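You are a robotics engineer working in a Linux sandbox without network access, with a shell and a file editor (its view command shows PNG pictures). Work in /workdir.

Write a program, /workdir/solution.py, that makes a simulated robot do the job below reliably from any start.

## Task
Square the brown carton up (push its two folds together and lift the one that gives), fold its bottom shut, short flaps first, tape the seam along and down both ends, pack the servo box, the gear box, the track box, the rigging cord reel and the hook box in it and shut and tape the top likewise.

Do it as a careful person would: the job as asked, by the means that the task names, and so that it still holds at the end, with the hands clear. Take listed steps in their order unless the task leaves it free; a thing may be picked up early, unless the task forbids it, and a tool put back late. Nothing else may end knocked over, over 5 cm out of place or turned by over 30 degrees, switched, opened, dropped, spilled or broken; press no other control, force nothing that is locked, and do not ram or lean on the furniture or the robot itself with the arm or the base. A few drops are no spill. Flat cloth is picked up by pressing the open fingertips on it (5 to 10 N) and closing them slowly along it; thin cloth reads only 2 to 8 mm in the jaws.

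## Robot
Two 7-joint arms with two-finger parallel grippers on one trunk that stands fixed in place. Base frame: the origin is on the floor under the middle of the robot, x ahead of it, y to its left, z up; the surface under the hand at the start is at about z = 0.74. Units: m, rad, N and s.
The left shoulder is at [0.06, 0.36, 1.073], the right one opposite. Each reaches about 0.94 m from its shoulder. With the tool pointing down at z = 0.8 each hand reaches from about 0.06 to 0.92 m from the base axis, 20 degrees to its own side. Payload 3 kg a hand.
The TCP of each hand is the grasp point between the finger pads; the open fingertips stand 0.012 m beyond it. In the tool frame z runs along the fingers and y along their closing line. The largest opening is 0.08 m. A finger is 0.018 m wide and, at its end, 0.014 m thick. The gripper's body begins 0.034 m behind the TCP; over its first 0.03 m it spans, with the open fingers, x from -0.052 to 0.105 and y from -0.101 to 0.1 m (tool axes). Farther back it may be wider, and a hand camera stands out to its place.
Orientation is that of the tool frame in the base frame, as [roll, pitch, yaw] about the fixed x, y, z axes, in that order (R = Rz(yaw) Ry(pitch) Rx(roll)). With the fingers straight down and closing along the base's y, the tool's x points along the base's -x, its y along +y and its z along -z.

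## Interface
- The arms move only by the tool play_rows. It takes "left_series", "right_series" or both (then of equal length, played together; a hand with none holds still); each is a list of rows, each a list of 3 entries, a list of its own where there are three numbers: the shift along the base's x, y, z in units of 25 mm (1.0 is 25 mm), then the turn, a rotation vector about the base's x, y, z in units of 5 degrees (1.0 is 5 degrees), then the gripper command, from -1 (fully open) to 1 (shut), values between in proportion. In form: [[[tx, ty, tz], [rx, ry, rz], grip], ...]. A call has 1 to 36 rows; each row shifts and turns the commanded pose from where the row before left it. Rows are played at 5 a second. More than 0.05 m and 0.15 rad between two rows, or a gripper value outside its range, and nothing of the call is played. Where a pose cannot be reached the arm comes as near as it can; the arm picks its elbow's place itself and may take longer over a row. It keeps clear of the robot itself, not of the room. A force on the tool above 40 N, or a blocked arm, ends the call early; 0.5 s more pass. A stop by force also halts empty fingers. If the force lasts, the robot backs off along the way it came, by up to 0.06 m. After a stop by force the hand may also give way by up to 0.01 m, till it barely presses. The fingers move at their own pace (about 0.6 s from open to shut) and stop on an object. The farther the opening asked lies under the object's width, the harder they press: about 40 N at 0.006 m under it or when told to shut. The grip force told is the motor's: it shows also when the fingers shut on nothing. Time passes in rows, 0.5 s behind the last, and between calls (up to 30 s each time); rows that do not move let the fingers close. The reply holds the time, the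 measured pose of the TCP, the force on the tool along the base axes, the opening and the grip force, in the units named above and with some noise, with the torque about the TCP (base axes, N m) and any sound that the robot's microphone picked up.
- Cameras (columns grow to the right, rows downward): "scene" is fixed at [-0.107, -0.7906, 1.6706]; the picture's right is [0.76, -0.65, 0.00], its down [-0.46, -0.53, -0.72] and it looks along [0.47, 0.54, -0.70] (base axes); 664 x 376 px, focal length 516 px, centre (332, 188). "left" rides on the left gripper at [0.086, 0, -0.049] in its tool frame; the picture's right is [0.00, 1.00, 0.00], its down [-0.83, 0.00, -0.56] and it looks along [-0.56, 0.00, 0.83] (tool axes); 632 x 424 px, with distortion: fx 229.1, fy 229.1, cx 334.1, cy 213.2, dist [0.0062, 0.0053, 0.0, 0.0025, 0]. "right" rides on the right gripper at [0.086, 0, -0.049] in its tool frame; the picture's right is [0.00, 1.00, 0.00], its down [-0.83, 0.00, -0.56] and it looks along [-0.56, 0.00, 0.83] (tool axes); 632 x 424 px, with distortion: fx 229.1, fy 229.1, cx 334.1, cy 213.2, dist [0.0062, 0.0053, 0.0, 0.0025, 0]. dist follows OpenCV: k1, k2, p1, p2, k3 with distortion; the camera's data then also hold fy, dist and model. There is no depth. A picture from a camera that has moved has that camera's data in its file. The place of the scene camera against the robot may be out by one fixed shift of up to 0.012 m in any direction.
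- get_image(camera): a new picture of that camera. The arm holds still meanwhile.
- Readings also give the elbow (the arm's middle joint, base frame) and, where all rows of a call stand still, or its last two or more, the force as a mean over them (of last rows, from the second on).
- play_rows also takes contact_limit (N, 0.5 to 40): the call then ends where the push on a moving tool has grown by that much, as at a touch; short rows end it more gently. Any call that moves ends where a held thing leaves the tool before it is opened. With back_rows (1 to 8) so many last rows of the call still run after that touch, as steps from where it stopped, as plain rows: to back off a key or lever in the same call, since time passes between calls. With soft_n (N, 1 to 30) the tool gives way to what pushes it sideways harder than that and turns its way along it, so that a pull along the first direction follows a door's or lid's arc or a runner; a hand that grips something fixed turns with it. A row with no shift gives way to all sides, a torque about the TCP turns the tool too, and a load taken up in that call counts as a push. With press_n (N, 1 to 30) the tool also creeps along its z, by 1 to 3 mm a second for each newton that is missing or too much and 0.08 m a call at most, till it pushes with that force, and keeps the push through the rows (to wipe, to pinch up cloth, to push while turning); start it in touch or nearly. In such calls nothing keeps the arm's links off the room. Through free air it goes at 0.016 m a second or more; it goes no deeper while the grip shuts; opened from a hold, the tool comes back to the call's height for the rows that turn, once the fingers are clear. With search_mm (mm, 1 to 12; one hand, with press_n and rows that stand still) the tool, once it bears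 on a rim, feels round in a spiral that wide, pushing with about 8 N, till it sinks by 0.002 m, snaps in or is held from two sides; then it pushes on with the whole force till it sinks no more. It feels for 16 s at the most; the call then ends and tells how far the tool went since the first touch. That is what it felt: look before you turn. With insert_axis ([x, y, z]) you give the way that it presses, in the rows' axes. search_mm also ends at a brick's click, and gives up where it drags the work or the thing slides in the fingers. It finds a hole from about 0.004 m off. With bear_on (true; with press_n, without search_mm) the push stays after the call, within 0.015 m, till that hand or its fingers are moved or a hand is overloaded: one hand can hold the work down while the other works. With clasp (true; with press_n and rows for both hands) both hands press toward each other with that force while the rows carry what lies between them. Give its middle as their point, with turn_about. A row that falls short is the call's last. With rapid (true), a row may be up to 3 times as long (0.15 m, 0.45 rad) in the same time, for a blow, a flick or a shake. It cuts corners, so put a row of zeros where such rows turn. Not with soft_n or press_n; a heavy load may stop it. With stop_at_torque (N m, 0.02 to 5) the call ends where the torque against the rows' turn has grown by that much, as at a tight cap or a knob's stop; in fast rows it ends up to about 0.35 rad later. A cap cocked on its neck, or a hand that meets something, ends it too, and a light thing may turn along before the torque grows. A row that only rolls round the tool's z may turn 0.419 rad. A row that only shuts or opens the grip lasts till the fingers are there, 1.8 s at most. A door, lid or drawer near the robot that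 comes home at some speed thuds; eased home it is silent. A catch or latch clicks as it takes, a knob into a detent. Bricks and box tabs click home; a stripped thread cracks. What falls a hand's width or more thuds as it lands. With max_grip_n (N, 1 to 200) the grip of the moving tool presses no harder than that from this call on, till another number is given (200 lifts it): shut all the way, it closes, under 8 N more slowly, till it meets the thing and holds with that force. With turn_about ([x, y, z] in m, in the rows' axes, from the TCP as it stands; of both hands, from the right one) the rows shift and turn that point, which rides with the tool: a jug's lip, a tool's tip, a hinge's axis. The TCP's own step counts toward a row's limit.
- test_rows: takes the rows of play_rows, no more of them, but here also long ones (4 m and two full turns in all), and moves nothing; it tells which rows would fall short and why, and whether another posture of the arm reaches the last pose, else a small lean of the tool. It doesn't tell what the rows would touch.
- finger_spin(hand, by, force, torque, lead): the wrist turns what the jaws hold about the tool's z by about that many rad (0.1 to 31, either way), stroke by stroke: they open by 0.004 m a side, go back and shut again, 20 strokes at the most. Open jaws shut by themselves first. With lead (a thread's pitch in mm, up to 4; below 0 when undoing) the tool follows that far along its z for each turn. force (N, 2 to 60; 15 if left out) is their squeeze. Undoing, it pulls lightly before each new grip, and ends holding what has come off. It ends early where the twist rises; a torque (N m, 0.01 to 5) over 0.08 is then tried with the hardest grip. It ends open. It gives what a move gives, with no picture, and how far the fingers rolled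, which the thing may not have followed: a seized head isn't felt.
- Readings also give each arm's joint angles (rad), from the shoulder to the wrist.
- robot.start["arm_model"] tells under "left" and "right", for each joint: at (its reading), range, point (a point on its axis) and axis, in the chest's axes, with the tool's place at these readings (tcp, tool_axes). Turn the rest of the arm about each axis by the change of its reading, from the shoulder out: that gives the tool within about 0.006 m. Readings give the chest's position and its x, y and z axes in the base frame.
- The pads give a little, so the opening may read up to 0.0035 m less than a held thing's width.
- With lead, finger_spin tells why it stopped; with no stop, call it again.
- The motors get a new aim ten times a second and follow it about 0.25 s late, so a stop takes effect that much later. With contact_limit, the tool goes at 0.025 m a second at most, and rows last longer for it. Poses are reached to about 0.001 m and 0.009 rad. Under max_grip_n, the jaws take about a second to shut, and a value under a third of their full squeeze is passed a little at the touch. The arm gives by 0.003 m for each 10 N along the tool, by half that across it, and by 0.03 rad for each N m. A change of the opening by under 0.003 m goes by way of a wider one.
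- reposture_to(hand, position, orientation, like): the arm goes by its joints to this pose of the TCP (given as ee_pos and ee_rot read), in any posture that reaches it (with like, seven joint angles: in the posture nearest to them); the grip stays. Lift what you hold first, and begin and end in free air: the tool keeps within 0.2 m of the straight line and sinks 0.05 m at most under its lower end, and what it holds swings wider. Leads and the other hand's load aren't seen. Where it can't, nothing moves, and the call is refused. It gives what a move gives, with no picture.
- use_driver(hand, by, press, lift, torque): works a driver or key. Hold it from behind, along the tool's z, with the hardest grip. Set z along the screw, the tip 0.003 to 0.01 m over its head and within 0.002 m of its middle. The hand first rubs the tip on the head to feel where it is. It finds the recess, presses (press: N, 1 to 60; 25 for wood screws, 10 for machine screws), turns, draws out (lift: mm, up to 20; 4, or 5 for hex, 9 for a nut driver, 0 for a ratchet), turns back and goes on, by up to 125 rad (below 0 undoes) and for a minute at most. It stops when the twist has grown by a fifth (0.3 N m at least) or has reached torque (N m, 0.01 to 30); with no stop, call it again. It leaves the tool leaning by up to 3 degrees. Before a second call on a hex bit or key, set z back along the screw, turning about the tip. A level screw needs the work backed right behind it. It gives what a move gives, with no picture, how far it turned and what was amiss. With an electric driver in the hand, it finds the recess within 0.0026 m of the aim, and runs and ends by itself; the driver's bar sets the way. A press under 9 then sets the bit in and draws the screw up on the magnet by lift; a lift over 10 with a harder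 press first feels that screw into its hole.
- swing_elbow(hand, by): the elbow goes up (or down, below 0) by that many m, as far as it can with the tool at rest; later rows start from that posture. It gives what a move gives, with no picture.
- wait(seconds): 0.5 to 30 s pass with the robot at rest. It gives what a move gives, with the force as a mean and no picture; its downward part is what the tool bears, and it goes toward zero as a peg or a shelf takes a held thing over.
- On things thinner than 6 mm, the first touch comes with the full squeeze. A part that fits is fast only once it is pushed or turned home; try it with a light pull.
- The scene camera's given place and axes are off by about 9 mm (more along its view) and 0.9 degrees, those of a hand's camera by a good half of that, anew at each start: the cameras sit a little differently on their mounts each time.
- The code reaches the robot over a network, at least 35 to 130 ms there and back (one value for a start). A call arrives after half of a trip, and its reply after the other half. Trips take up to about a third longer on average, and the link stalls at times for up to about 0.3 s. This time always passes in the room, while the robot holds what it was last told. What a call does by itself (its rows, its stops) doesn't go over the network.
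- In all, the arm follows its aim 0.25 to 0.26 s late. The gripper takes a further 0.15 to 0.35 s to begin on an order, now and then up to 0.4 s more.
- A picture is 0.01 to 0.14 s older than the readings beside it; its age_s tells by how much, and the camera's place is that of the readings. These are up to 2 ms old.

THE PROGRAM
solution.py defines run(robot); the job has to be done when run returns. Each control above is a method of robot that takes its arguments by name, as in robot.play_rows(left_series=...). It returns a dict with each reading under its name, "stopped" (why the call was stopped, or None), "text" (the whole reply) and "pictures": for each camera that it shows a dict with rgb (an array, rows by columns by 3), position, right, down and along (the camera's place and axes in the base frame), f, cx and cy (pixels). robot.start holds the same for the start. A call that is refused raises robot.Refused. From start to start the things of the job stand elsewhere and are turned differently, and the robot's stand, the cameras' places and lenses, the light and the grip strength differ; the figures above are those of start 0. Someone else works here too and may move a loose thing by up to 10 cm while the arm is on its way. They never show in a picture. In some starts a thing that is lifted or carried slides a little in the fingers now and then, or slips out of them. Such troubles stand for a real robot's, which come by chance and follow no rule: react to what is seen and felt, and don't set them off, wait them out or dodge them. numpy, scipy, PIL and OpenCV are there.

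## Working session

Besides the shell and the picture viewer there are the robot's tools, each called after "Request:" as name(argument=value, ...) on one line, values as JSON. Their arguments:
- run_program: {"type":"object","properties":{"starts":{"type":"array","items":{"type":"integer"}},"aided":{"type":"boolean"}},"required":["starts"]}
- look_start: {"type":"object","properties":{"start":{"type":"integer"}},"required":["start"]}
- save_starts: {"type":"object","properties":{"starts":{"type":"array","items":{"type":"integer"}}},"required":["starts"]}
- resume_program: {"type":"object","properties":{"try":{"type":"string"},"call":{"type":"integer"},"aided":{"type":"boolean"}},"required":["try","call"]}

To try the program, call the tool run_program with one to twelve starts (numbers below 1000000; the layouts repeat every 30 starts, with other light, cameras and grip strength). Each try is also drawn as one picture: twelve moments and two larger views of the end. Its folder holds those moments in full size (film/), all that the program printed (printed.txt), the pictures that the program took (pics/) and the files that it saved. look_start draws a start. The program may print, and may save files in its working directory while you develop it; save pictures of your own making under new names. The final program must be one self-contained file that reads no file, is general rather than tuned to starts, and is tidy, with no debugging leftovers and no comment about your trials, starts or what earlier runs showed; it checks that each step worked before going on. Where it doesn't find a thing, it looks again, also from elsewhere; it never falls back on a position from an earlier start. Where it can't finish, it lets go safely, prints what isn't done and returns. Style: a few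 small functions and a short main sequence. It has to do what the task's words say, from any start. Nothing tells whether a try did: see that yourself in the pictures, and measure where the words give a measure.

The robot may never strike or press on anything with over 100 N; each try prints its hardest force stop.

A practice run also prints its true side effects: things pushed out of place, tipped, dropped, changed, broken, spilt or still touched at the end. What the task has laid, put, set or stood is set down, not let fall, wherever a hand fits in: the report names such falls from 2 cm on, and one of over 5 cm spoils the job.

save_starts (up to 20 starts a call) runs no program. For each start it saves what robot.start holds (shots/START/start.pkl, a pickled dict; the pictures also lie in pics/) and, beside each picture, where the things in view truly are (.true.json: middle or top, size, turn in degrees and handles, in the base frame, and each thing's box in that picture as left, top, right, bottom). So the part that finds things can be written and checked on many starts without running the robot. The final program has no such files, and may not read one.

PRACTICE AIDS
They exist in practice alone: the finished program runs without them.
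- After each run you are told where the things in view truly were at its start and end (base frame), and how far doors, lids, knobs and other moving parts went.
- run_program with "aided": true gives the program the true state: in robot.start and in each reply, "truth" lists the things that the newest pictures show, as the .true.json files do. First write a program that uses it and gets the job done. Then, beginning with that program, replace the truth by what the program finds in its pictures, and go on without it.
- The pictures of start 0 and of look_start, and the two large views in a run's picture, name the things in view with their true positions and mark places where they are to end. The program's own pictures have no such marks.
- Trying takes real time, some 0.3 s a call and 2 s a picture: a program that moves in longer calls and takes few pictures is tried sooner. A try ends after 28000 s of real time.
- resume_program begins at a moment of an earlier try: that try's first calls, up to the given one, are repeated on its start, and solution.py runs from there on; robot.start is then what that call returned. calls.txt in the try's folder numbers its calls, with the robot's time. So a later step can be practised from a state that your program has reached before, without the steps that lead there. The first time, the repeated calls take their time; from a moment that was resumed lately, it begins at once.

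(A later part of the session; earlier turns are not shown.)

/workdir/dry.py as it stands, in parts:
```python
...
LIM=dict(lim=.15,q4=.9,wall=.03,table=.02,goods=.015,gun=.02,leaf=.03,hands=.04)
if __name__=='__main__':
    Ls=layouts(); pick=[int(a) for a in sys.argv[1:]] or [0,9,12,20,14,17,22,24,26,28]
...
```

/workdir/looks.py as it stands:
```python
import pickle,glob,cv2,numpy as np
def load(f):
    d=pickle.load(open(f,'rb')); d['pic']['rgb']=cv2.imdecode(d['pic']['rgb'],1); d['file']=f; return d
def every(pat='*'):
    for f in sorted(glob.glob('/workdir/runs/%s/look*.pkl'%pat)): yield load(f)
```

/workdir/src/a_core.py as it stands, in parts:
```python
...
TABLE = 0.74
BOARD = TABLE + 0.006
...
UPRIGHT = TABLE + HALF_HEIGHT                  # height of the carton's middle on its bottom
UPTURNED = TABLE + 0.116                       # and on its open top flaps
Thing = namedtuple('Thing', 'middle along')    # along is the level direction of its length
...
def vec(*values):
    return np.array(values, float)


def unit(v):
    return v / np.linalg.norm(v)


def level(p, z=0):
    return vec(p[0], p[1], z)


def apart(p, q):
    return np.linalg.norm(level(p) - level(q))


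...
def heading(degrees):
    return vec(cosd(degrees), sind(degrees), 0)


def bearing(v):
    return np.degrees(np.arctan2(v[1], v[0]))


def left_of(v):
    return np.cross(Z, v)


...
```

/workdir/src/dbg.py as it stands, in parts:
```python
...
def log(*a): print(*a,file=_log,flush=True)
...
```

View /workdir/v/a.png

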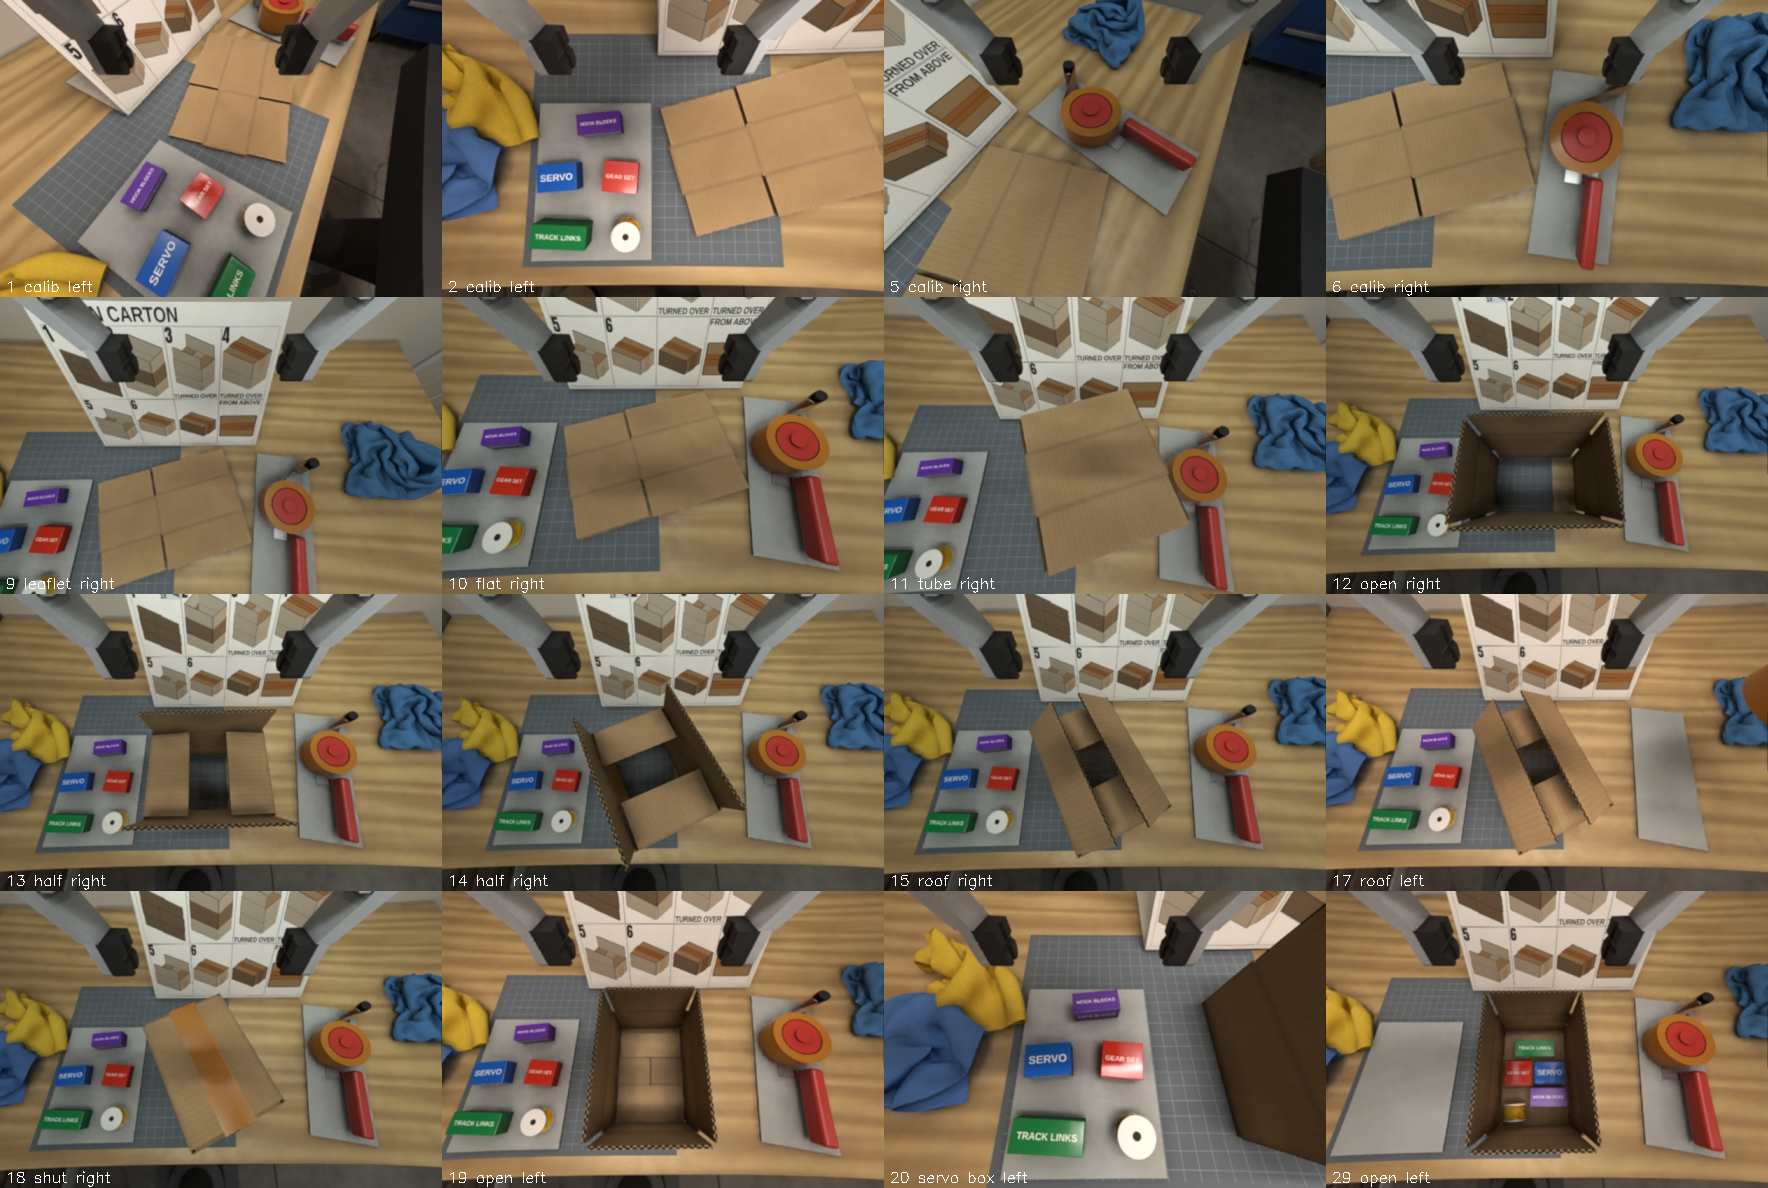

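```bash
cd /workdir; cat > src/b1_cam.py <<'E'
# ---------------------------------------------------------------- pictures

View = namedtuple('View', 'rgb position axes lens dist')


def view_of(picture, error):
    """The picture with its camera shifted and turned by error, in the camera's own axes."""
    axes = np.column_stack([picture[k] for k in ('right', 'down', 'along')])
    lens = np.array([[picture['f'], 0, picture['cx']], [0, picture['fy'], picture['cy']], [0, 0, 1]])
    return View(picture['rgb'], picture['position'] + axes @ error[:3],
                axes @ Rotation.from_rotvec(error[3:]).as_matrix(), lens, vec(*picture['dist']))


def pixels(view, points):
    x, y, z = np.moveaxis((points - view.position) @ view.axes, -1, 0)
    x, y = (np.clip(v / np.maximum(z, 1e-3), -3, 3) for v in (x, y))
    k1, k2, p1, p2, k3 = view.dist
    r2 = x * x + y * y
    k = 1 + r2 * (k1 + r2 * (k2 + r2 * k3))
    x, y = x * k + 2 * p1 * x * y + p2 * (r2 + 2 * x * x), y * k + 2 * p2 * x * y + p1 * (r2 + 2 * y * y)
    return np.stack([x, y, np.ones_like(x)], -1) @ view.lens[:2].T


def rays(view, places):
    flat = cv2.undistortPoints(np.float64(places).reshape(-1, 1, 2), view.lens, view.dist)[:, 0]
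    return np.column_stack([flat, np.ones(len(flat))]) @ view.axes.T


def colours(view, points):
    """What the picture shows at a two-dimensional array of points."""
    return cv2.remap(view.rgb, np.float32(pixels(view, points)), None, cv2.INTER_LINEAR, borderMode=cv2.BORDER_REPLICATE)


def grid(middle, along, reach, pitch):
    """A level square of points; its rows run along, its columns to the left."""
    ticks = np.arange(-round(reach / pitch), round(reach / pitch) + 1) * pitch
    return middle + ticks[:, None, None] * along + ticks[:, None] * left_of(along)


def mount_error(pictures, target):
    """How the camera sits on its mount: the error that makes its rays to the same features meet."""
    sift, ground, features = cv2.SIFT_create(contrastThreshold=0.015), grid(target, X, 0.3, 0.001), []
    for picture in pictures:
        view = view_of(picture, np.zeros(6))
        places = pixels(view, ground)
        inside = np.uint8((np.abs(places - view.lens[:2, 2]) < view.lens[:2, 2] * 0.9).all(-1))
        keys, marks = sift.detectAndCompute(cv2.cvtColor(colours(view, ground), cv2.COLOR_RGB2GRAY), inside)
        points = ground[0, 0] + np.array([(k.pt[1] - 0.25, k.pt[0] - 0.25, 0) for k in keys]) * 0.001
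        features.append((picture, points, pixels(view, points), marks))
    pairs = []
    for (a, points_a, places_a, marks_a), (b, points_b, places_b, marks_b) in combinations(features, 2):
        near = np.uint8(np.linalg.norm(points_a[:, None] - points_b, axis=2) < 0.05)
        found = cv2.BFMatcher().knnMatch(marks_a, marks_b, 2, near)
        i, j = np.array([(m[0].queryIdx, m[0].trainIdx) for m in found
                         if len(m) == 2 and m[0].distance < min(220, 0.7 * m[1].distance)], int).reshape(-1, 2).T
        if len(i):
            pairs.append((a, places_a[i], b, places_b[j]))

    def misses(error):
        out = [error / vec(4, 4, 4, 8, 8, 8) * 0.3]
        for a, places_a, b, places_b in pairs:
            a, b = view_of(a, error), view_of(b, error)
            across = np.cross(rays(a, places_a), rays(b, places_b))
            out.append(across @ (a.position - b.position) / np.linalg.norm(across, axis=1))
        return np.concatenate(out) * 1000

    fit = least_squares(misses, np.zeros(6), loss='soft_l1', x_scale=0.005)
    fit = least_squares(misses, fit.x, loss='cauchy', f_scale=0.5, x_scale=0.005)
    return fit.x, np.sum(np.abs(fit.fun) < 1), fit
E
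cat > vis.py <<'E'
import glob,pickle,os,time
exec(open('/workdir/src/a_core.py').read())
for f in sorted(glob.glob('/workdir/src/b[0-9]_*.py')): exec(open(f).read())
import looks
np.set_printoptions(precision=1,suppress=True,linewidth=200)
E
cat > vc.py <<'E'
from vis import *
E={}
for run in sorted(glob.glob('runs/046_*')):
    L=[d for d in looks.every(run[5:]) if d['kind']=='calib']
    for hand,t in(('left',vec(.5,.1,TABLE)),('right',vec(.5,-.3,TABLE))):
        P=[d['pic'] for d in L if d['hand']==hand]; t0=time.time()
        e,n,fit=mount_error(P,t); w=1/(1+(fit.fun/.5)**2); C=np.linalg.inv(fit.jac.T@fit.jac)*.3**2
        print(run[9:],hand,e*1000,n,len(fit.fun),'med %.2f'%np.median(np.abs(fit.fun)),'sd',np.sqrt(np.diag(C))*1000,'%.1fs'%(time.time()-t0)); E[run[5:],hand]=e
pickle.dump(E,open('v/cal.pkl','wb'))
E
python3 vc.py
```

```text
start0 left [  6.8 -16.9 145.4   7.  -57.8 137.3] 212 1136 med 7.09 sd [0.2 0.2 0.7 0.9 1.4 2.9] 2.8s
start0 right [ 1.8 -0.3 -4.8  4.   6.5 -0.2] 195 438 med 1.48 sd [0.3 0.2 0.7 0.5 0.9 1.8] 1.3s
start12 left [-2.8  4.   5.3 -5.9 -0.8 -7.3] 203 356 med 0.77 sd [0.2 0.2 0.7 0.6 0.9 2.1] 1.1s
start12 right [ -4.1  -0.5 -13.5  -9.5  -0.7  -1.4] 171 550 med 4.73 sd [0.2 0.2 0.5 0.5 0.8 1.6] 1.3s
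start14 left [ -0.6  -8.2 170.4 110.7 -77.4 359.2] 174 1070 med 5.10 sd [0.1 0.1 0.3 0.6 1.2 3. ] 3.5s
start14 right [    0.1   -21.5   258.2   209.3   327.3 -1220.3] 198 679 med 2.98 sd [0.  0.2 0.5 0.8 1.1 3.1] 2.1s
start20 left [-2.7  5.7  0.4 -1.3  0.9 -5. ] 271 525 med 0.83 sd [0.2 0.1 0.7 0.5 0.7 1.5] 1.7s
start20 right [-3.2  0.9  2.8  1.1  1.4 -5.7] 125 279 med 1.23 sd [0.3 0.2 1.1 0.6 1.2 2.7] 1.6s
start22 left [ 4.5  4.1 -1.7 -4.2  3.   6.5] 347 614 med 0.67 sd [0.2 0.1 0.6 0.5 0.6 1.4] 1.6s
start22 right [ 0.7 -1.8  9.9 -2.2  7.2  1.1] 140 389 med 2.27 sd [0.2 0.2 0.7 0.5 0.7 1.5] 1.5s
start24 left [ 2.2 -3.7  5.1  5.4  8.9  0.8] 447 752 med 0.56 sd [0.2 0.1 0.4 0.4 0.6 1.2] 1.3s
start24 right [ 1.9  1.6 -3.6 -7.2  5.7  1.1] 191 375 med 0.98 sd [0.2 0.2 0.5 0.5 0.6 1.3] 1.2s
start26 left [-2.2 -6.4 11.6 -6.4  4.4  4.4] 319 554 med 0.67 sd [0.2 0.2 0.3 0.5 0.6 1.1] 1.3s
start26 right [ 1.3 -2.  10.4 -1.2 -3.9  8.7] 113 204 med 0.77 sd [0.3 0.3 0.7 0.6 0.9 1.6] 0.9s
start9 left [  -0.3  -23.8  267.9  218.2 -247.6 1026.8] 235 756 med 3.43 sd [0.  0.3 0.6 0.7 2.4 6.1] 2.3s
start9 right [ 5.5 -0.2  7.4 -4.3  5.1 -5.9] 188 472 med 1.56 sd [0.3 0.2 0.7 0.6 0.9 1.7] 1.4s
```

```bash
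cd /workdir; python3 - <<'E'
s=open('src/b1_cam.py').read()
s=s[:s.index('def mount_error')]+'''def on_level(view, places, z):
    ways = rays(view, places)
    return view.position + ways * (z - view.position[2]) / ways[:, 2:]


def in_sight(view, points):
    """Whether the points lie in the picture, clear of the fingers at its lower edge."""
    x, y = np.moveaxis(pixels(view, points) / view.rgb.shape[1::-1], -1, 0)
    return (x > 0.01) & (x < 0.99) & (y > 0.01) & (y < 0.99) & ((y < 0.67) | (np.abs(x - 0.52) < 0.15))


def peak(scores):
    """Row and column of the highest score, between the cells."""
    at = np.unravel_index(np.argmax(scores[1:-1, 1:-1]), np.subtract(scores.shape, 2))
    around = scores[at[0]:at[0] + 3, at[1]:at[1] + 3]
    return vec(*(i + 1 + (c - a) / (4 * b - 2 * a - 2 * c + 1e-9) for i, (a, b, c) in zip(at, (around[:, 1], around[1]))))


def matches(a, b, ground):
    """Pixels in two views that show the same small patches of the table."""
    grey_a, grey_b = (cv2.cvtColor(colours(v, ground), cv2.COLOR_RGB2GRAY) for v in (a, b))
    both = cv2.erode(np.uint8(in_sight(a, ground) & in_sight(b, ground)), np.ones((25, 25)))
    corners = cv2.goodFeaturesToTrack(grey_a[30:-30, 30:-30], 250, 0.01, 10, mask=both[30:-30, 30:-30], blockSize=7)
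    found = []
    for j, i in [] if corners is None else np.int32(corners[:, 0]) + 30:
        scores = cv2.matchTemplate(grey_b[i - 30:i + 31, j - 30:j + 31], grey_a[i - 12:i + 13, j - 12:j + 13], cv2.TM_CCOEFF_NORMED)
        if scores.max() > 0.85 and np.ptp(np.argwhere(scores > scores.max() - 0.07), axis=0).max() < 6:
            shift = peak(scores) - 18
            found.append((ground[i, j], ground[i, j] + level(shift) * 0.001))
    found = np.reshape(found, (-1, 2, 3))
    return pixels(a, found[:, 0]), pixels(b, found[:, 1])


def mount_error(pictures, target):
    """How the camera sits on its mount: the error that makes its views of the table agree."""
    ground, none = grid(level(target, BOARD), X, 0.33, 0.001), np.zeros(6)
    pairs = [(a, b, *matches(view_of(a, none), view_of(b, none), ground)) for a, b in combinations(pictures, 2)]

    def misses(error):
        out = [error / vec(4, 4, 4, 7, 7, 7) * 0.4]
        for a, b, places_a, places_b in pairs:
            if len(places_a):
                a, b = view_of(a, error), view_of(b, error)
                on_a = on_level(a, places_a, TABLE + 0.003)
                gap = on_a - on_level(b, places_b, TABLE + 0.003)
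                parallax = rays(a, places_a) / rays(a, places_a)[:, 2:] - rays(b, places_b) / rays(b, places_b)[:, 2:]
                size = np.linalg.norm(parallax, axis=1)
                out += [np.cross(gap, parallax)[:, 2] / size, np.sum(gap * parallax, 1) / size / np.hypot(1, 10 * size)]
        return np.concatenate(out) * 1000

    error = none
    for scale in (3, 1, 0.4):
        fit = least_squares(misses, error, loss='cauchy', f_scale=scale, x_scale=0.005)
        error = fit.x
    return error, np.sum(np.abs(fit.fun) < 0.6), fit
'''
open('src/b1_cam.py','w').write(s)
E
python3 vc.py
```

```text
start0 left [ 2.5  2.7  4.5  3.  -4.  10.8] 265 448 med 0.38 sd [0.2 0.2 0.5 0.4 0.7 1.3] 2.8s
start0 right [ 2.6 -1.6 -3.1  2.6  5.  -0.9] 107 204 med 0.56 sd [0.3 0.3 0.6 0.7 1.1 1.4] 2.7s
start12 left [ -3.    4.9   2.1  -4.7   0.8 -13.7] 179 302 med 0.39 sd [0.3 0.3 0.8 0.8 1.2 2.8] 2.8s
start12 right [ -4.3  -0.2 -18.8  -9.   -2.5   9.3] 145 228 med 0.48 sd [0.3 0.3 1.4 0.8 1.  2.7] 3.1s
start14 left [ -3.2  -2.3   7.2  -0.2 -13.1  -5.2] 229 378 med 0.34 sd [0.2 0.2 0.7 0.6 0.7 1.6] 2.9s
start14 right [ -1.2  -0.1  -4.9  10.2 -14.4   4. ] 180 256 med 0.40 sd [0.3 0.2 0.9 0.6 1.1 2.3] 2.6s
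start20 left [-2.9  6.3  0.2  0.9  2.1 -6.3] 164 302 med 0.43 sd [0.3 0.2 0.9 0.6 1.3 3.3] 2.5s
start20 right [-3.8  0.6  0.7  0.3  2.8 -3.2] 121 184 med 0.32 sd [0.3 0.2 0.9 0.7 1.3 2.4] 2.6s
start22 left [ 4.7  4.5 -5.  -4.6  3.8 -0.1] 273 412 med 0.38 sd [0.2 0.1 0.6 0.4 0.7 1.5] 2.5s
start22 right [ 1.1 -1.7  4.  -4.2  4.9  9.3] 158 228 med 0.38 sd [0.2 0.2 0.9 0.7 0.8 1.8] 2.5s
start24 left [ 2.5 -3.9  6.   5.1  8.1  0.7] 276 444 med 0.33 sd [0.2 0.2 0.4 0.6 0.7 1. ] 2.1s
start24 right [ 2.7  0.3 -2.7 -9.8  5.1 -1.2] 141 272 med 0.58 sd [0.3 0.2 0.6 0.7 0.9 1.5] 2.0s
start26 left [-1.6 -6.2 12.5 -5.6  2.6  4.5] 343 502 med 0.32 sd [0.2 0.2 0.5 0.5 0.8 1.4] 2.7s
start26 right [ 0.6 -2.7 13.7  0.9 -1.3  3.9] 92 154 med 0.47 sd [0.5 0.3 1.  1.1 1.8 3.4] 2.7s
start9 left [  2.6  -0.6 -10.3   0.4  11.    3.7] 270 432 med 0.33 sd [0.3 0.2 0.6 0.5 0.9 1.7] 2.8s
start9 right [ 6.1  0.5  4.1 -3.3  3.4 -2.1] 170 292 med 0.46 sd [0.3 0.2 0.6 0.5 0.8 1.5] 2.6s
```

```bash
cd /workdir; python3 - <<'E'
s=open('src/b1_cam.py').read()
s=s[:s.index('def matches')]+'''def matches(a, b, ground, half, search):
    """Pixels in two views that show the same patches of the table; half and search are in cells of ground."""
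    grey_a, grey_b = (cv2.cvtColor(colours(v, ground), cv2.COLOR_RGB2GRAY) for v in (a, b))
    edge = half + search
    both = cv2.erode(np.uint8(in_sight(a, ground) & in_sight(b, ground)), np.ones((2 * edge, 2 * edge)), borderValue=0)
    corners = cv2.goodFeaturesToTrack(grey_a, 600, 0.003, 9, mask=both, blockSize=7)
    found = []
    for j, i in [] if corners is None else np.int32(corners[:, 0]):
        scores = cv2.matchTemplate(grey_b[i - edge:i + edge + 1, j - edge:j + edge + 1],
                                   grey_a[i - half:i + half + 1, j - half:j + half + 1], cv2.TM_CCOEFF_NORMED)
        if scores.max() > 0.85 and np.ptp(np.argwhere(scores > scores.max() - 0.06), axis=0).max() < 5:
            found.append((ground[i, j], ground[i, j] + level(peak(scores) - search) * 0.001))
    found = np.reshape(found, (-1, 2, 3))
    return pixels(a, found[:, 0]), pixels(b, found[:, 1])


def mount_error(pictures, target):
    """How the camera sits on its mount: the error that makes its views of the table agree."""

    def misses(error):
        out = [error / vec(4, 4, 7, 7, 7, 7) * 0.4]
        for a, b, places_a, places_b in pairs:
            if len(places_a):
                a, b = view_of(a, error), view_of(b, error)
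                gap = on_level(a, places_a, TABLE) - on_level(b, places_b, TABLE)
                parallax = rays(a, places_a) / rays(a, places_a)[:, 2:] - rays(b, places_b) / rays(b, places_b)[:, 2:]
                size = np.linalg.norm(parallax, axis=1)
                out += [np.cross(gap, parallax)[:, 2] / size, np.sum(gap * parallax, 1) / size / np.hypot(1, 4 * size)]
        return np.concatenate(out) * 1000

    ground, error = grid(level(target, TABLE), X, 0.33, 0.001), np.zeros(6)
    for half, search, scale in ((12, 20, 1.5), (9, 7, 0.5), (9, 5, 0.3)):
        pairs = [(a, b, *matches(view_of(a, error), view_of(b, error), ground, half, search))
                 for a, b in combinations(pictures, 2)]
        fit = least_squares(misses, error, loss='cauchy', f_scale=scale, x_scale=0.005)
        error = fit.x
    return error, np.sum(np.abs(fit.fun) < 0.6), fit
'''
open('src/b1_cam.py','w').write(s)
E
python3 vc.py
```

```text
start0 left [ 2.8  2.8  3.7  2.7 -5.1 11.1] 1038 1352 med 0.21 sd [0.1 0.1 0.3 0.2 0.5 0.9] 7.1s
start0 right [ 2.8 -1.2 -4.5  1.8  3.9  0.4] 463 748 med 0.29 sd [0.1 0.2 0.6 0.4 0.4 1.2] 7.7s
start12 left [-2.7  4.   3.4 -6.5 -1.1 -7.7] 599 898 med 0.23 sd [0.1 0.1 0.4 0.2 0.4 0.9] 8.3s
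start12 right [ -4.4  -0.2 -15.6  -9.3  -0.8   2.6] 555 814 med 0.26 sd [0.1 0.1 0.3 0.3 0.5 0.9] 8.4s
start14 left [ -3.6  -2.2   7.1   0.2 -12.1  -5. ] 650 998 med 0.32 sd [0.1 0.1 0.4 0.3 0.5 1.1] 9.4s
start14 right [ -1.6  -0.4  -6.7   8.4 -13.2   4.2] 519 874 med 0.38 sd [0.2 0.1 0.6 0.4 0.6 1.4] 7.7s
start20 left [-2.7  6.  -0.1 -0.4  0.6 -3.3] 607 980 med 0.31 sd [0.1 0.1 0.4 0.3 0.4 1. ] 9.0s
start20 right [ -3.4   0.6   4.6   1.5   3.2 -10.5] 437 652 med 0.24 sd [0.2 0.2 0.6 0.5 0.6 1.4] 9.1s
start22 left [ 4.2  4.6 -6.1 -5.3  5.1 -0.9] 688 936 med 0.22 sd [0.1 0.1 0.4 0.3 0.5 1.1] 8.9s
start22 right [ 1.1 -1.8  4.5 -4.6  5.2  8.5] 426 746 med 0.43 sd [0.1 0.1 0.5 0.4 0.5 1.1] 10.5s
start24 left [ 2.5 -3.7  6.3  5.5  8.3  0.6] 872 1144 med 0.14 sd [0.1 0.1 0.3 0.3 0.4 0.8] 9.0s
start24 right [ 2.6  1.1 -5.5 -9.1  3.8  4.2] 345 698 med 0.65 sd [0.3 0.2 0.6 0.4 0.9 1.2] 9.6s
start26 left [-1.8 -6.5 12.2 -6.6  3.2  3.9] 885 1108 med 0.17 sd [0.1 0.1 0.3 0.3 0.5 1. ] 8.8s
start26 right [-0.2 -3.5 10.3 -3.3 -0.3 10.4] 200 446 med 0.71 sd [0.3 0.2 0.8 0.5 0.9 1.6] 8.9s
start9 left [  2.8  -0.5 -10.2   0.6  10.6   4.3] 900 1148 med 0.16 sd [0.1 0.1 0.4 0.2 0.4 0.8] 9.2s
start9 right [ 5.7  0.2  5.7 -4.3  5.1 -5.1] 510 816 med 0.36 sd [0.2 0.2 0.6 0.4 0.6 1.2] 9.1s
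```

```bash
cd /workdir; cat > vo.py <<'E'
from vis import *
import sys
E=pickle.load(open('v/cal.pkl','rb'))
def get(run,i):
    d=looks.load('runs/%s/look%02d.pkl'%(run,i)); return d,view_of(d['pic'],E[run,d['hand']])
def orth(run,i,z,mid=0,reach=.135,pitch=.0006):
    d,v=get(run,i); c,u=d['true']; im=colours(v,grid(c+Z*z+u*mid,u,reach,pitch)).copy(); n=im.shape[0]//2
    for t in np.arange(-.2,.21,.01):
        k=int(round(n+t/pitch)); L=14 if round(t*100)%5==0 else 6
        for a,b in(((k,0),(k,L)),((0,k),(L,k)),((k,2*n),(k,2*n-L)),((2*n,k),(2*n-L,k))): cv2.line(im,a,b,(255,255,255),1)
    cv2.putText(im,'%s z=%.4f'%(d['kind'],z),(20,35),0,.5,(255,255,255),1)
    return im[...,::-1]
if __name__=='__main__':
    r='046_start24'
    ims=[orth(r,10,.008,-.07,.18,.0008),orth(r,11,.146),orth(r,12,.115),orth(r,13,.053),orth(r,17,.0475),orth('046_start0',18,.0475)]
    cv2.imwrite('v/a.png',np.vstack([np.hstack(ims[:3]),np.hstack(ims[3:])]))
E
python3 vo.py
```

```text
(no output)
```

View /workdir/v/a.png

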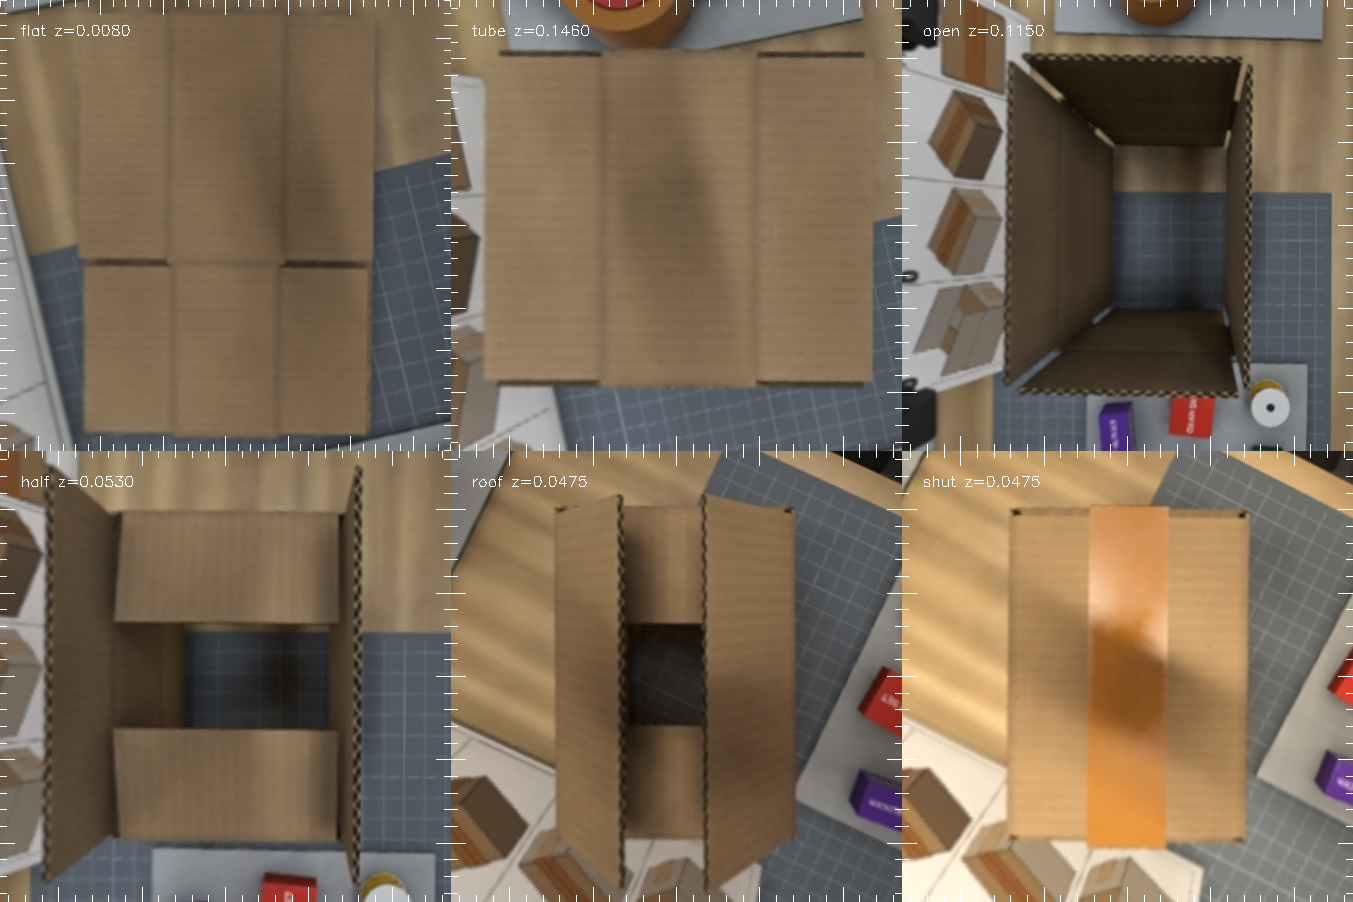

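```bash
cd /workdir; cat > src/b2_carton.py <<'E'
# ---------------------------------------------------------------- finding the carton

def lengthwise(start, end, across, up):
    return [((start, s * across, up), (end, s * across, up)) for s in (1, -1)]


def crosswise(along, start, end, up, end_up=None):
    return [((a, s * start, up), (a, s * end, end_up or up)) for a in along for s in (1, -1)]


# The edges that show from above in each state of the carton, as (along, across, up) from its middle.
RIM = lengthwise(-0.098, 0.098, 0.0715, 0.116)
OUTLINES = {
    'flat': (lengthwise(-0.238, 0.098, 0.115, 0.009) + crosswise((0.0995, -0.239), 0, 0.114, 0.006)
             + crosswise((-0.0355, -0.0415), 0.049, 0.114, 0.012)),
    'tube': lengthwise(-0.098, 0.098, 0.116, 0.146) + crosswise((0.0995, -0.0995), 0, 0.114, 0.146),
    'open': RIM + crosswise((0.1015, -0.1015), 0, 0.066, 0.1125),
    'half': RIM + crosswise((0.0325, -0.0325), 0, 0.064, 0.053) + crosswise((0.1, -0.1), 0, 0.064, 0.044),
    'roof': (lengthwise(-0.098, 0.098, 0.0725, 0.0475) + crosswise((0.098, -0.098), 0.07, 0.024, 0.049, 0.093)
             + crosswise((0.031, -0.031), 0, 0.015, 0.047)),
    'shut': lengthwise(-0.098, 0.098, 0.0725, 0.0475) + crosswise((0.1, -0.1), 0, 0.068, 0.0475)}


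def edge_contrast(view, outline, poses, spread):
    """The step in colour across each short piece of the outline, for each pose (x, y, z, bearing)."""
    marks = []
    for a, b in np.array(outline):
        pieces = max(1, round(np.linalg.norm(b - a) / 0.035))
        samples = pieces * (3 if spread > 0.002 else 10)
        line = a + (b - a) * (np.arange(samples)[:, None] + 0.5) / samples
        marks += np.split(line[:, None] + np.outer((spread, -spread), unit(left_of(b - a))), pieces)
    turns = Rotation.from_euler('z', poses[:, 3:], degrees=True).inv().as_matrix()
    seen = colours(view, poses[:, None, :3] + np.reshape(marks, (-1, 3)) @ turns).reshape(len(poses), *np.shape(marks))
    return np.log1p(np.linalg.norm((seen[..., 0, :] - seen[..., 1, :]).mean(2) * (1, 3, 2), axis=-1) / 3)


def best_pose(view, outline, pose, step, count, spread):
    """Tries count steps to each side in x and y and up to four in bearing."""
    ticks = np.arange(-count, count + 1) * step
    shifts = np.array([(x, y, 0, 0) for x in ticks for y in ticks])
    poses = [pose + shifts + (0, 0, 0, turn * step * 700) for turn in range(-min(count, 12), min(count, 12) + 1)]
    scores = np.concatenate([edge_contrast(view, outline, p, spread).mean(1) for p in poses])
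    return np.concatenate(poses)[np.argmax(scores)]


def find_carton(view, state, guess):
    outline, pose = OUTLINES[state], vec(*guess.middle, bearing(guess.along))
    lab = cv2.cvtColor(np.float32(view.rgb) / 255, cv2.COLOR_RGB2Lab)
    for step, count, spread, blur in ((0.004, 28, 0.004, 1.5), (0.001, 5, 0.002, 1), (0.0003, 5, 0.002, 1)):
        smooth = view._replace(rgb=cv2.GaussianBlur(lab, (0, 0), blur))
        pose = best_pose(smooth, outline, pose, step, count, spread)
    return Thing(pose[:3], heading(pose[3])), edge_contrast(smooth, outline, pose[None], spread)[0]
E
cat > vf.py <<'E'
from vis import *
import sys
from multiprocessing import Pool
cv2.setNumThreads(1)
E=pickle.load(open('v/cal.pkl','rb'))
def one(f):
    d=looks.load(f); run=f.split('/')[-2]
    if d['kind'] not in OUTLINES or (run,d['hand']) not in E or (sys.argv[1:] and d['kind'] not in sys.argv[1:]): return
    v=view_of(d['pic'],E[run,d['hand']]); c,u=d['true']; rng=np.random.default_rng(int(f[-6:-4])); t0=time.time()
    g=Thing(c+level(rng.uniform(-.07,.07,2)),heading(bearing(u)+rng.uniform(-20,20)))
    th,s=find_carton(v,d['kind'],g); e=th.middle-c
    return d['kind'],run[9:]+'/'+f[-6:-4]+d['hand'][0],e@u*1000,e@left_of(u)*1000,(bearing(th.along)-bearing(u)+180)%360-180,s.mean(),np.percentile(s,20),time.time()-t0
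if __name__=='__main__':
    R=[r for r in Pool(2).map(one,sorted(glob.glob('runs/04[6-9]*/look*.pkl')+glob.glob('runs/0[5-9]*/look*.pkl'))) if r]
    for k in OUTLINES:
        r=[x for x in R if x[0]==k]
        if not r: continue
        A=np.array([x[2:] for x in r]); ok=np.abs(A[:,:2]).max(1)<8
        print(k,len(r),'mean',A[ok].mean(0),'sd',A[ok].std(0)[:3],'min score %.2f %.2f'%tuple(A[ok].min(0)[3:5]))
        for x in r:
            if np.abs(np.array(x[2:4])-A[ok].mean(0)[:2]).max()>2 or abs(x[4])>1.7: print('    ',x[1],np.array(x[2:7]))
E
time python3 vf.py
```

```text
flat 8 mean [-1.5  0.9 -0.   1.7  0.9  5.7] sd [0.7 0.7 0.3] min score 1.61 0.79
tube 7 mean [-3.   0.6 -0.3  2.   1.5  3.5] sd [1.  0.6 0.3] min score 1.86 1.21
open 19 mean [-0.4  0.3 -0.3  2.3  2.2  3. ] sd [0.8 0.7 0.3] min score 2.05 1.88
     0/12r [79.7 65.3  1.1  2.3  1.9]
     9/12r [86.8 -0.1 -0.7  2.   1.2]
half 16 mean [-2.   0.5 -0.4  2.2  2.   3.8] sd [1.3 0.6 0.2] min score 2.02 1.76
     0/13r [64.7 -3.1 -3.   2.1  1.8]
     12/13r [65.8  0.5 -0.9  2.3  2.2]
     14/13r [67.7 10.8  0.5  2.1  1.3]
     20/13r [65.   5.6  0.8  2.3  1.8]
     24/13r [65.7 -0.1 -0.4  1.8  1.6]
     9/13r [ 0.  -0.1 -0.2  2.3  2. ]
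roof 16 mean [-1.   0.3  0.1  2.   1.6  3.5] sd [0.7 0.8 0.4] min score 1.64 1.15
shut 6 mean [-1.   0.2 -0.2  2.1  1.6  3. ] sd [1.7 0.3 0.3] min score 2.04 1.43
     14/18r [ 2.6  0.3 -0.4  2.1  1.4]
real	2m14.935s
user	3m41.508s
sys	0m40.615s
```

```bash
cd /workdir; cat > vd.py <<'E'
from vis import *
ims=[]
for r,i in((0,10),(9,10),(12,13),(14,10),(20,12),(22,10),(24,13),(26,11),(0,18),(14,19),(26,29),(20,17)):
    d=looks.load('runs/046_start%d/look%02d.pkl'%(r,i)); im=np.ascontiguousarray(d['pic']['rgb'][::-1,::-1])
    l=np.log(cv2.GaussianBlur(np.float32(im),(0,0),1.5)+4); a=l[...,0]-l[...,1]; b=l[...,1]-l[...,2]
    q=a-.55*b; w=(a+b>.35)
    v=cv2.applyColorMap(np.uint8(np.clip((q+.12)/.3,0,1)*255),cv2.COLORMAP_JET); v[~w]=0
    ims.append(cv2.resize(np.hstack([im[...,::-1],v]),None,fx=.45,fy=.45,interpolation=cv2.INTER_AREA))
cv2.imwrite('v/a.png',np.vstack([np.hstack(ims[i:i+3]) for i in range(0,12,3)]))
E
python3 vd.py
```

```text
(no output)
```

View /workdir/v/a.png

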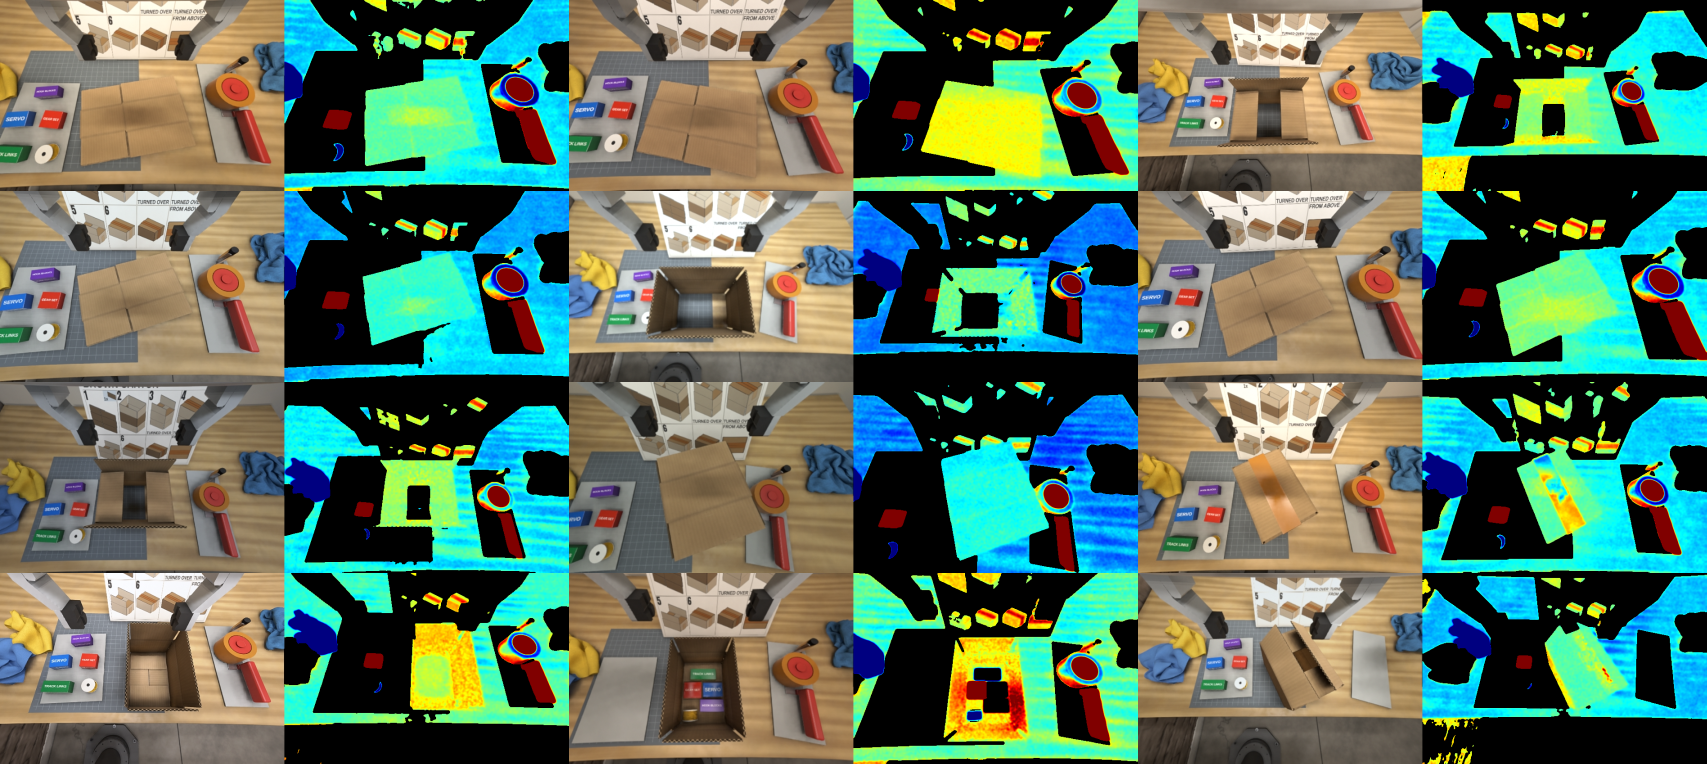

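```bash
cd /workdir; cat > src/b2_carton.py <<'E'
# ---------------------------------------------------------------- finding the carton

def mirrored(edges, *mirrors):
    edges = np.array(edges)
    for mirror in mirrors or (X, Y):
        edges = np.concatenate([edges, edges[:, ::-1] * (1 - 2 * mirror)])
    return edges


# The edges that show from above in each state, as (along, across, up) from the carton's middle, with card to their left.
LONG_RIM = (0.098, 0.0725, 0.116), (0, 0.0725, 0.116)
LONG_CREASE = (0.098, 0.0725, 0.0475), (0, 0.0725, 0.0475)
OUTLINES = {
    'flat': mirrored([((0.0985, 0, 0.006), (0.0985, 0.114, 0.006)), ((0.098, 0.115, 0.009), (-0.24, 0.115, 0.009)),
                      ((-0.241, 0.114, 0.006), (-0.241, 0, 0.006))], Y),
    'tube': mirrored([((0.0995, 0, 0.146), (0.0995, 0.114, 0.146)), ((0.098, 0.116, 0.146), (0, 0.116, 0.146))]),
    'open': mirrored([LONG_RIM, ((0.1025, 0, 0.1125), (0.1025, 0.066, 0.1125))]),
    'half': mirrored([LONG_RIM, ((0.098, 0.0715, 0.05), (0.098, 0.0715, 0.116)), ((0.1015, 0, 0.044), (0.1015, 0.064, 0.044)),
                      ((0.0325, 0.064, 0.053), (0.0325, 0, 0.053))]),
    'roof': mirrored([LONG_CREASE, ((0.098, 0.024, 0.093), (0.098, 0.07, 0.049)), ((0.031, 0.015, 0.047), (0.031, 0, 0.047))]),
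    'shut': mirrored([LONG_CREASE, ((0.1, 0, 0.0475), (0.1, 0.068, 0.0475))])}


def tints(view):
    """Logarithms of red over green and of green over blue."""
    red, green, blue = cv2.split(np.log(cv2.GaussianBlur(np.float32(view.rgb), (0, 0), 1) + 4))
    return red - green, green - blue


def card_mask(view):
    """Card is a slightly redder brown than the table's wood."""
    red, yellow = tints(view)
    hue, brown = red - 0.55 * yellow, (red + yellow > 0.33) & (red > 0.1)
    hue -= np.percentile(hue[brown & (yellow < 0.7)], 25)
    return np.float32(brown * np.clip(hue / 0.03 - 0.5, 0, 1) * (hue < 0.3))


def edge_steps(view, outline, poses, spread, samples):
    """The step in colour and that in cardness across each short piece of the outline, in each pose (x, y, z, bearing)."""
    marks = []
    for a, b in outline:
        pieces = max(1, round(np.linalg.norm(b - a) / 0.035))
        line = a + (b - a) * (np.arange(pieces * samples)[:, None] + 0.5) / (pieces * samples)
        inward = unit(left_of(b - a)) if apart(a, b) else -X * np.sign(a[0])
        marks += np.split(line[:, None] + np.outer((spread, -spread), inward), pieces)
    turns = Rotation.from_euler('z', -poses[:, 3:], degrees=True).as_matrix()
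    seen = colours(view, poses[:, None, :3] + np.reshape(marks, (-1, 3)) @ turns).reshape(len(poses), -1, samples, 2, 4)
    steps = (seen[..., 0, :] - seen[..., 1, :]).mean(2)
    return np.log1p(np.linalg.norm(steps[..., :3] * (1, 3, 2), axis=-1) / 3), steps[..., 3]


def find_carton(view, state, guess):
    """Fits the outline near the guess; also tells how much of the outline shows there."""
    outline, pose = OUTLINES[state], vec(*guess.middle, bearing(guess.along))
    layers = np.dstack([cv2.cvtColor(np.float32(view.rgb) / 255, cv2.COLOR_RGB2Lab), card_mask(view)])
    view = view._replace(rgb=cv2.GaussianBlur(layers, (0, 0), 1))
    for step, count, spread, samples, weight in ((0.005, 24, 0.005, 2, 5), (0.001, 6, 0.0025, 6, 1), (0.0003, 4, 0.002, 10, 0)):
        ticks = np.arange(-count, count + 1) * step
        shifts = np.array([(x, y, 0, 0) for x in ticks for y in ticks])
        tried = [pose + shifts + (0, 0, 0, turn) for turn in ticks * 700 if abs(turn) < 46]
        scores = [np.dot((1, weight), np.mean(edge_steps(view, outline, p, spread, samples), -1)) for p in tried]
        pose = np.concatenate(tried)[np.argmax(scores)]
    colour, card = edge_steps(view, outline, pose[None], 0.004, 10)
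    return Thing(pose[:3], heading(pose[3])), vec(np.minimum(colour, 1.5).mean(), card.mean(), np.mean((colour > 1.2) | (card > 0.4)))
E
sed -i 's/,s.mean(),np.percentile(s,20),time.time()-t0/,*s,time.time()-t0/; s/%.2f %.2f.%tuple(A\[ok\].min(0)\[3:5\])/%.2f %.2f %.2f'"'"'%tuple(A[ok].min(0)[3:6])/; s/np.array(x\[2:7\])/np.array(x[2:5]),"%.2f %.2f %.2f"%x[5:8]/' vf.py; time python3 vf.py
```

```text
flat 8 mean [-0.5  0.9  0.   1.3  0.6  0.9  2.7] sd [1.4 0.7 0.3] min score 1.30 0.51 0.78
     9/10r [-2.7 -0.   0.3] 1.35 0.60 0.88
tube 7 mean [-3.3  0.6 -0.2  1.4  0.6  1.   2.2] sd [1.  0.6 0.4] min score 1.41 0.57 0.88
     14/11r [-1.2  0.1  0.1] 1.44 0.61 1.00
open 19 mean [-0.4  0.2 -0.3  1.5  0.7  1.   1.8] sd [0.7 0.7 0.3] min score 1.45 0.52 0.95
half 16 mean [-1.6  0.2 -0.4  1.5  0.7  1.   3.1] sd [1.4 0.6 0.5] min score 1.48 0.61 0.97
     14/13r [ 0.7 -0.1 -0.4] 1.50 0.67 1.00
     24/14r [-3.9  0.2 -1.2] 1.49 0.67 0.97
     26/14r [-3.8  0.5 -1. ] 1.48 0.67 0.97
roof 16 mean [-1.   0.2  0.1  1.5  0.7  1.   2.1] sd [0.7 0.8 0.4] min score 1.38 0.41 0.92
shut 6 mean [-1.5  0.2 -0.3  1.5  0.7  1.   1.8] sd [0.6 0.3 0.3] min score 1.48 0.57 1.00
real	1m25.538s
user	2m18.953s
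sys	0m26.785s
```

```bash
cd /workdir; cat > vx.py <<'E'
from vis import *
from multiprocessing import Pool
cv2.setNumThreads(1)
E=pickle.load(open('v/cal.pkl','rb'))
ST=[('flat',TABLE),('tube',TABLE)]+[(k,z) for z in(UPTURNED,UPRIGHT) for k in('open','half','roof','shut')]
def one(f):
    d=looks.load(f); run=f.split('/')[-2]; v=view_of(d['pic'],E[run,d['hand']]); c,u=d['true']; o=''
    for k,z in ST:
        th,s=find_carton(v,k,Thing(level(c,z),u)); o+=' %3d/%2d%s'%(s[2]*100,s[1]*100,'*' if k==d['kind'] and abs(z-c[2])<.01 else ' ')
    return '%-12s'%(run[9:]+'/'+d['kind'])+o
if __name__=='__main__':
    print(' '*12,*('%-7s'%k for k,z in ST))
    for r in Pool(2).map(one,['runs/046_start%d/look%02d.pkl'%x for x in [(26,i) for i in(10,11,12,13,14,15,18,19,30,31,32,34,37)]+[(9,i) for i in(10,11,12,14,17,18)]]): print(r)
E
time python3 vx.py
```

```text
             flat    tube    open    half    roof    shut    open    half    roof    shut   
26/flat       87/63*  58/36   80/ 4   75/18   70/10   70/31   70/32   38/22   37/26   50/43 
26/tube       62/41  100/56*  80/40   66/29   54/22   75/43   75/44   33/24   41/30   50/43 
26/open       50/22   70/31  100/58*  58/32   50/21   55/33   50/34   30/20   58/17   55/29 
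26/half       65/32   62/39   85/56  100/68*  83/38   90/54   90/51   38/29   50/20   60/30 
26/half       62/30   66/28   85/59   97/67*  70/40   90/46   90/46   50/26   45/28   50/33 
26/roof       81/59   66/28   75/36   61/30  100/82* 100/73  100/71   44/34   37/35   50/37 
26/shut       96/61   54/27   70/33   55/23   70/54  100/75* 100/76   47/36   41/31   50/41 
26/open       62/34   75/33   65/30   69/26   79/46  100/80  100/81*  55/36   70/26   70/44 
26/open       56/29   79/21   90/20   80/28   91/33  100/61  100/57*  69/21   70/20   85/28 
26/open       68/33   45/34   95/12   55/21   91/44  100/70  100/67*  63/29   62/29   60/39 
26/half       71/35   45/32   85/14   63/12   79/47   90/60   90/61  100/71*  75/39   90/58 
26/roof       46/30   66/30   80/14   61/ 5   50/25   60/28   60/29   63/32  100/81* 100/72 
26/shut       50/31   79/28   50/27   41/16   45/25   65/33   60/33   55/26   79/56  100/78*
9/flat        87/60*  79/27   90/22   69/19   45/20   65/39   70/40   47/17   41/29   50/47 
9/tube        56/42   87/59*  75/41   55/27   54/24   65/39   60/40   33/22   41/30   50/44 
9/open        50/33   58/31  100/59*  63/34   41/23   55/39   55/38   41/18   70/29   80/31 
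9/half        71/36   62/32   85/52   97/65*  75/43   90/57   90/52   47/30   45/31   50/40 
9/roof        84/36   45/31   75/35   58/25   95/42*  85/48   85/48   52/26   50/36   75/12 
9/shut        84/59   66/36   85/29   63/28   91/57  100/78* 100/78   50/38   54/34   50/44 
real	3m51.865s
user	6m1.736s
sys	1m14.608s
```

```bash
cd /workdir; cat > vd.py <<'E'
from vis import *
ims=[]
for r,i in((0,10),(9,10),(12,10),(14,10),(20,12),(22,10),(24,13),(26,11),(9,17),(14,19),(26,29),(20,17)):
    d=looks.load('runs/046_start%d/look%02d.pkl'%(r,i)); v=view_of(d['pic'],np.zeros(6)); m=card_mask(v)
    o=np.uint8(v.rgb*.5); o[...,1]+=np.uint8(m*127)
    ims.append(cv2.resize(np.ascontiguousarray(o[::-1,::-1,::-1]),None,fx=.6,fy=.6,interpolation=cv2.INTER_AREA))
cv2.imwrite('v/a.png',np.vstack([np.hstack(ims[i:i+4]) for i in range(0,12,4)]))
E
python3 vd.py
```

```text
(no output)
```

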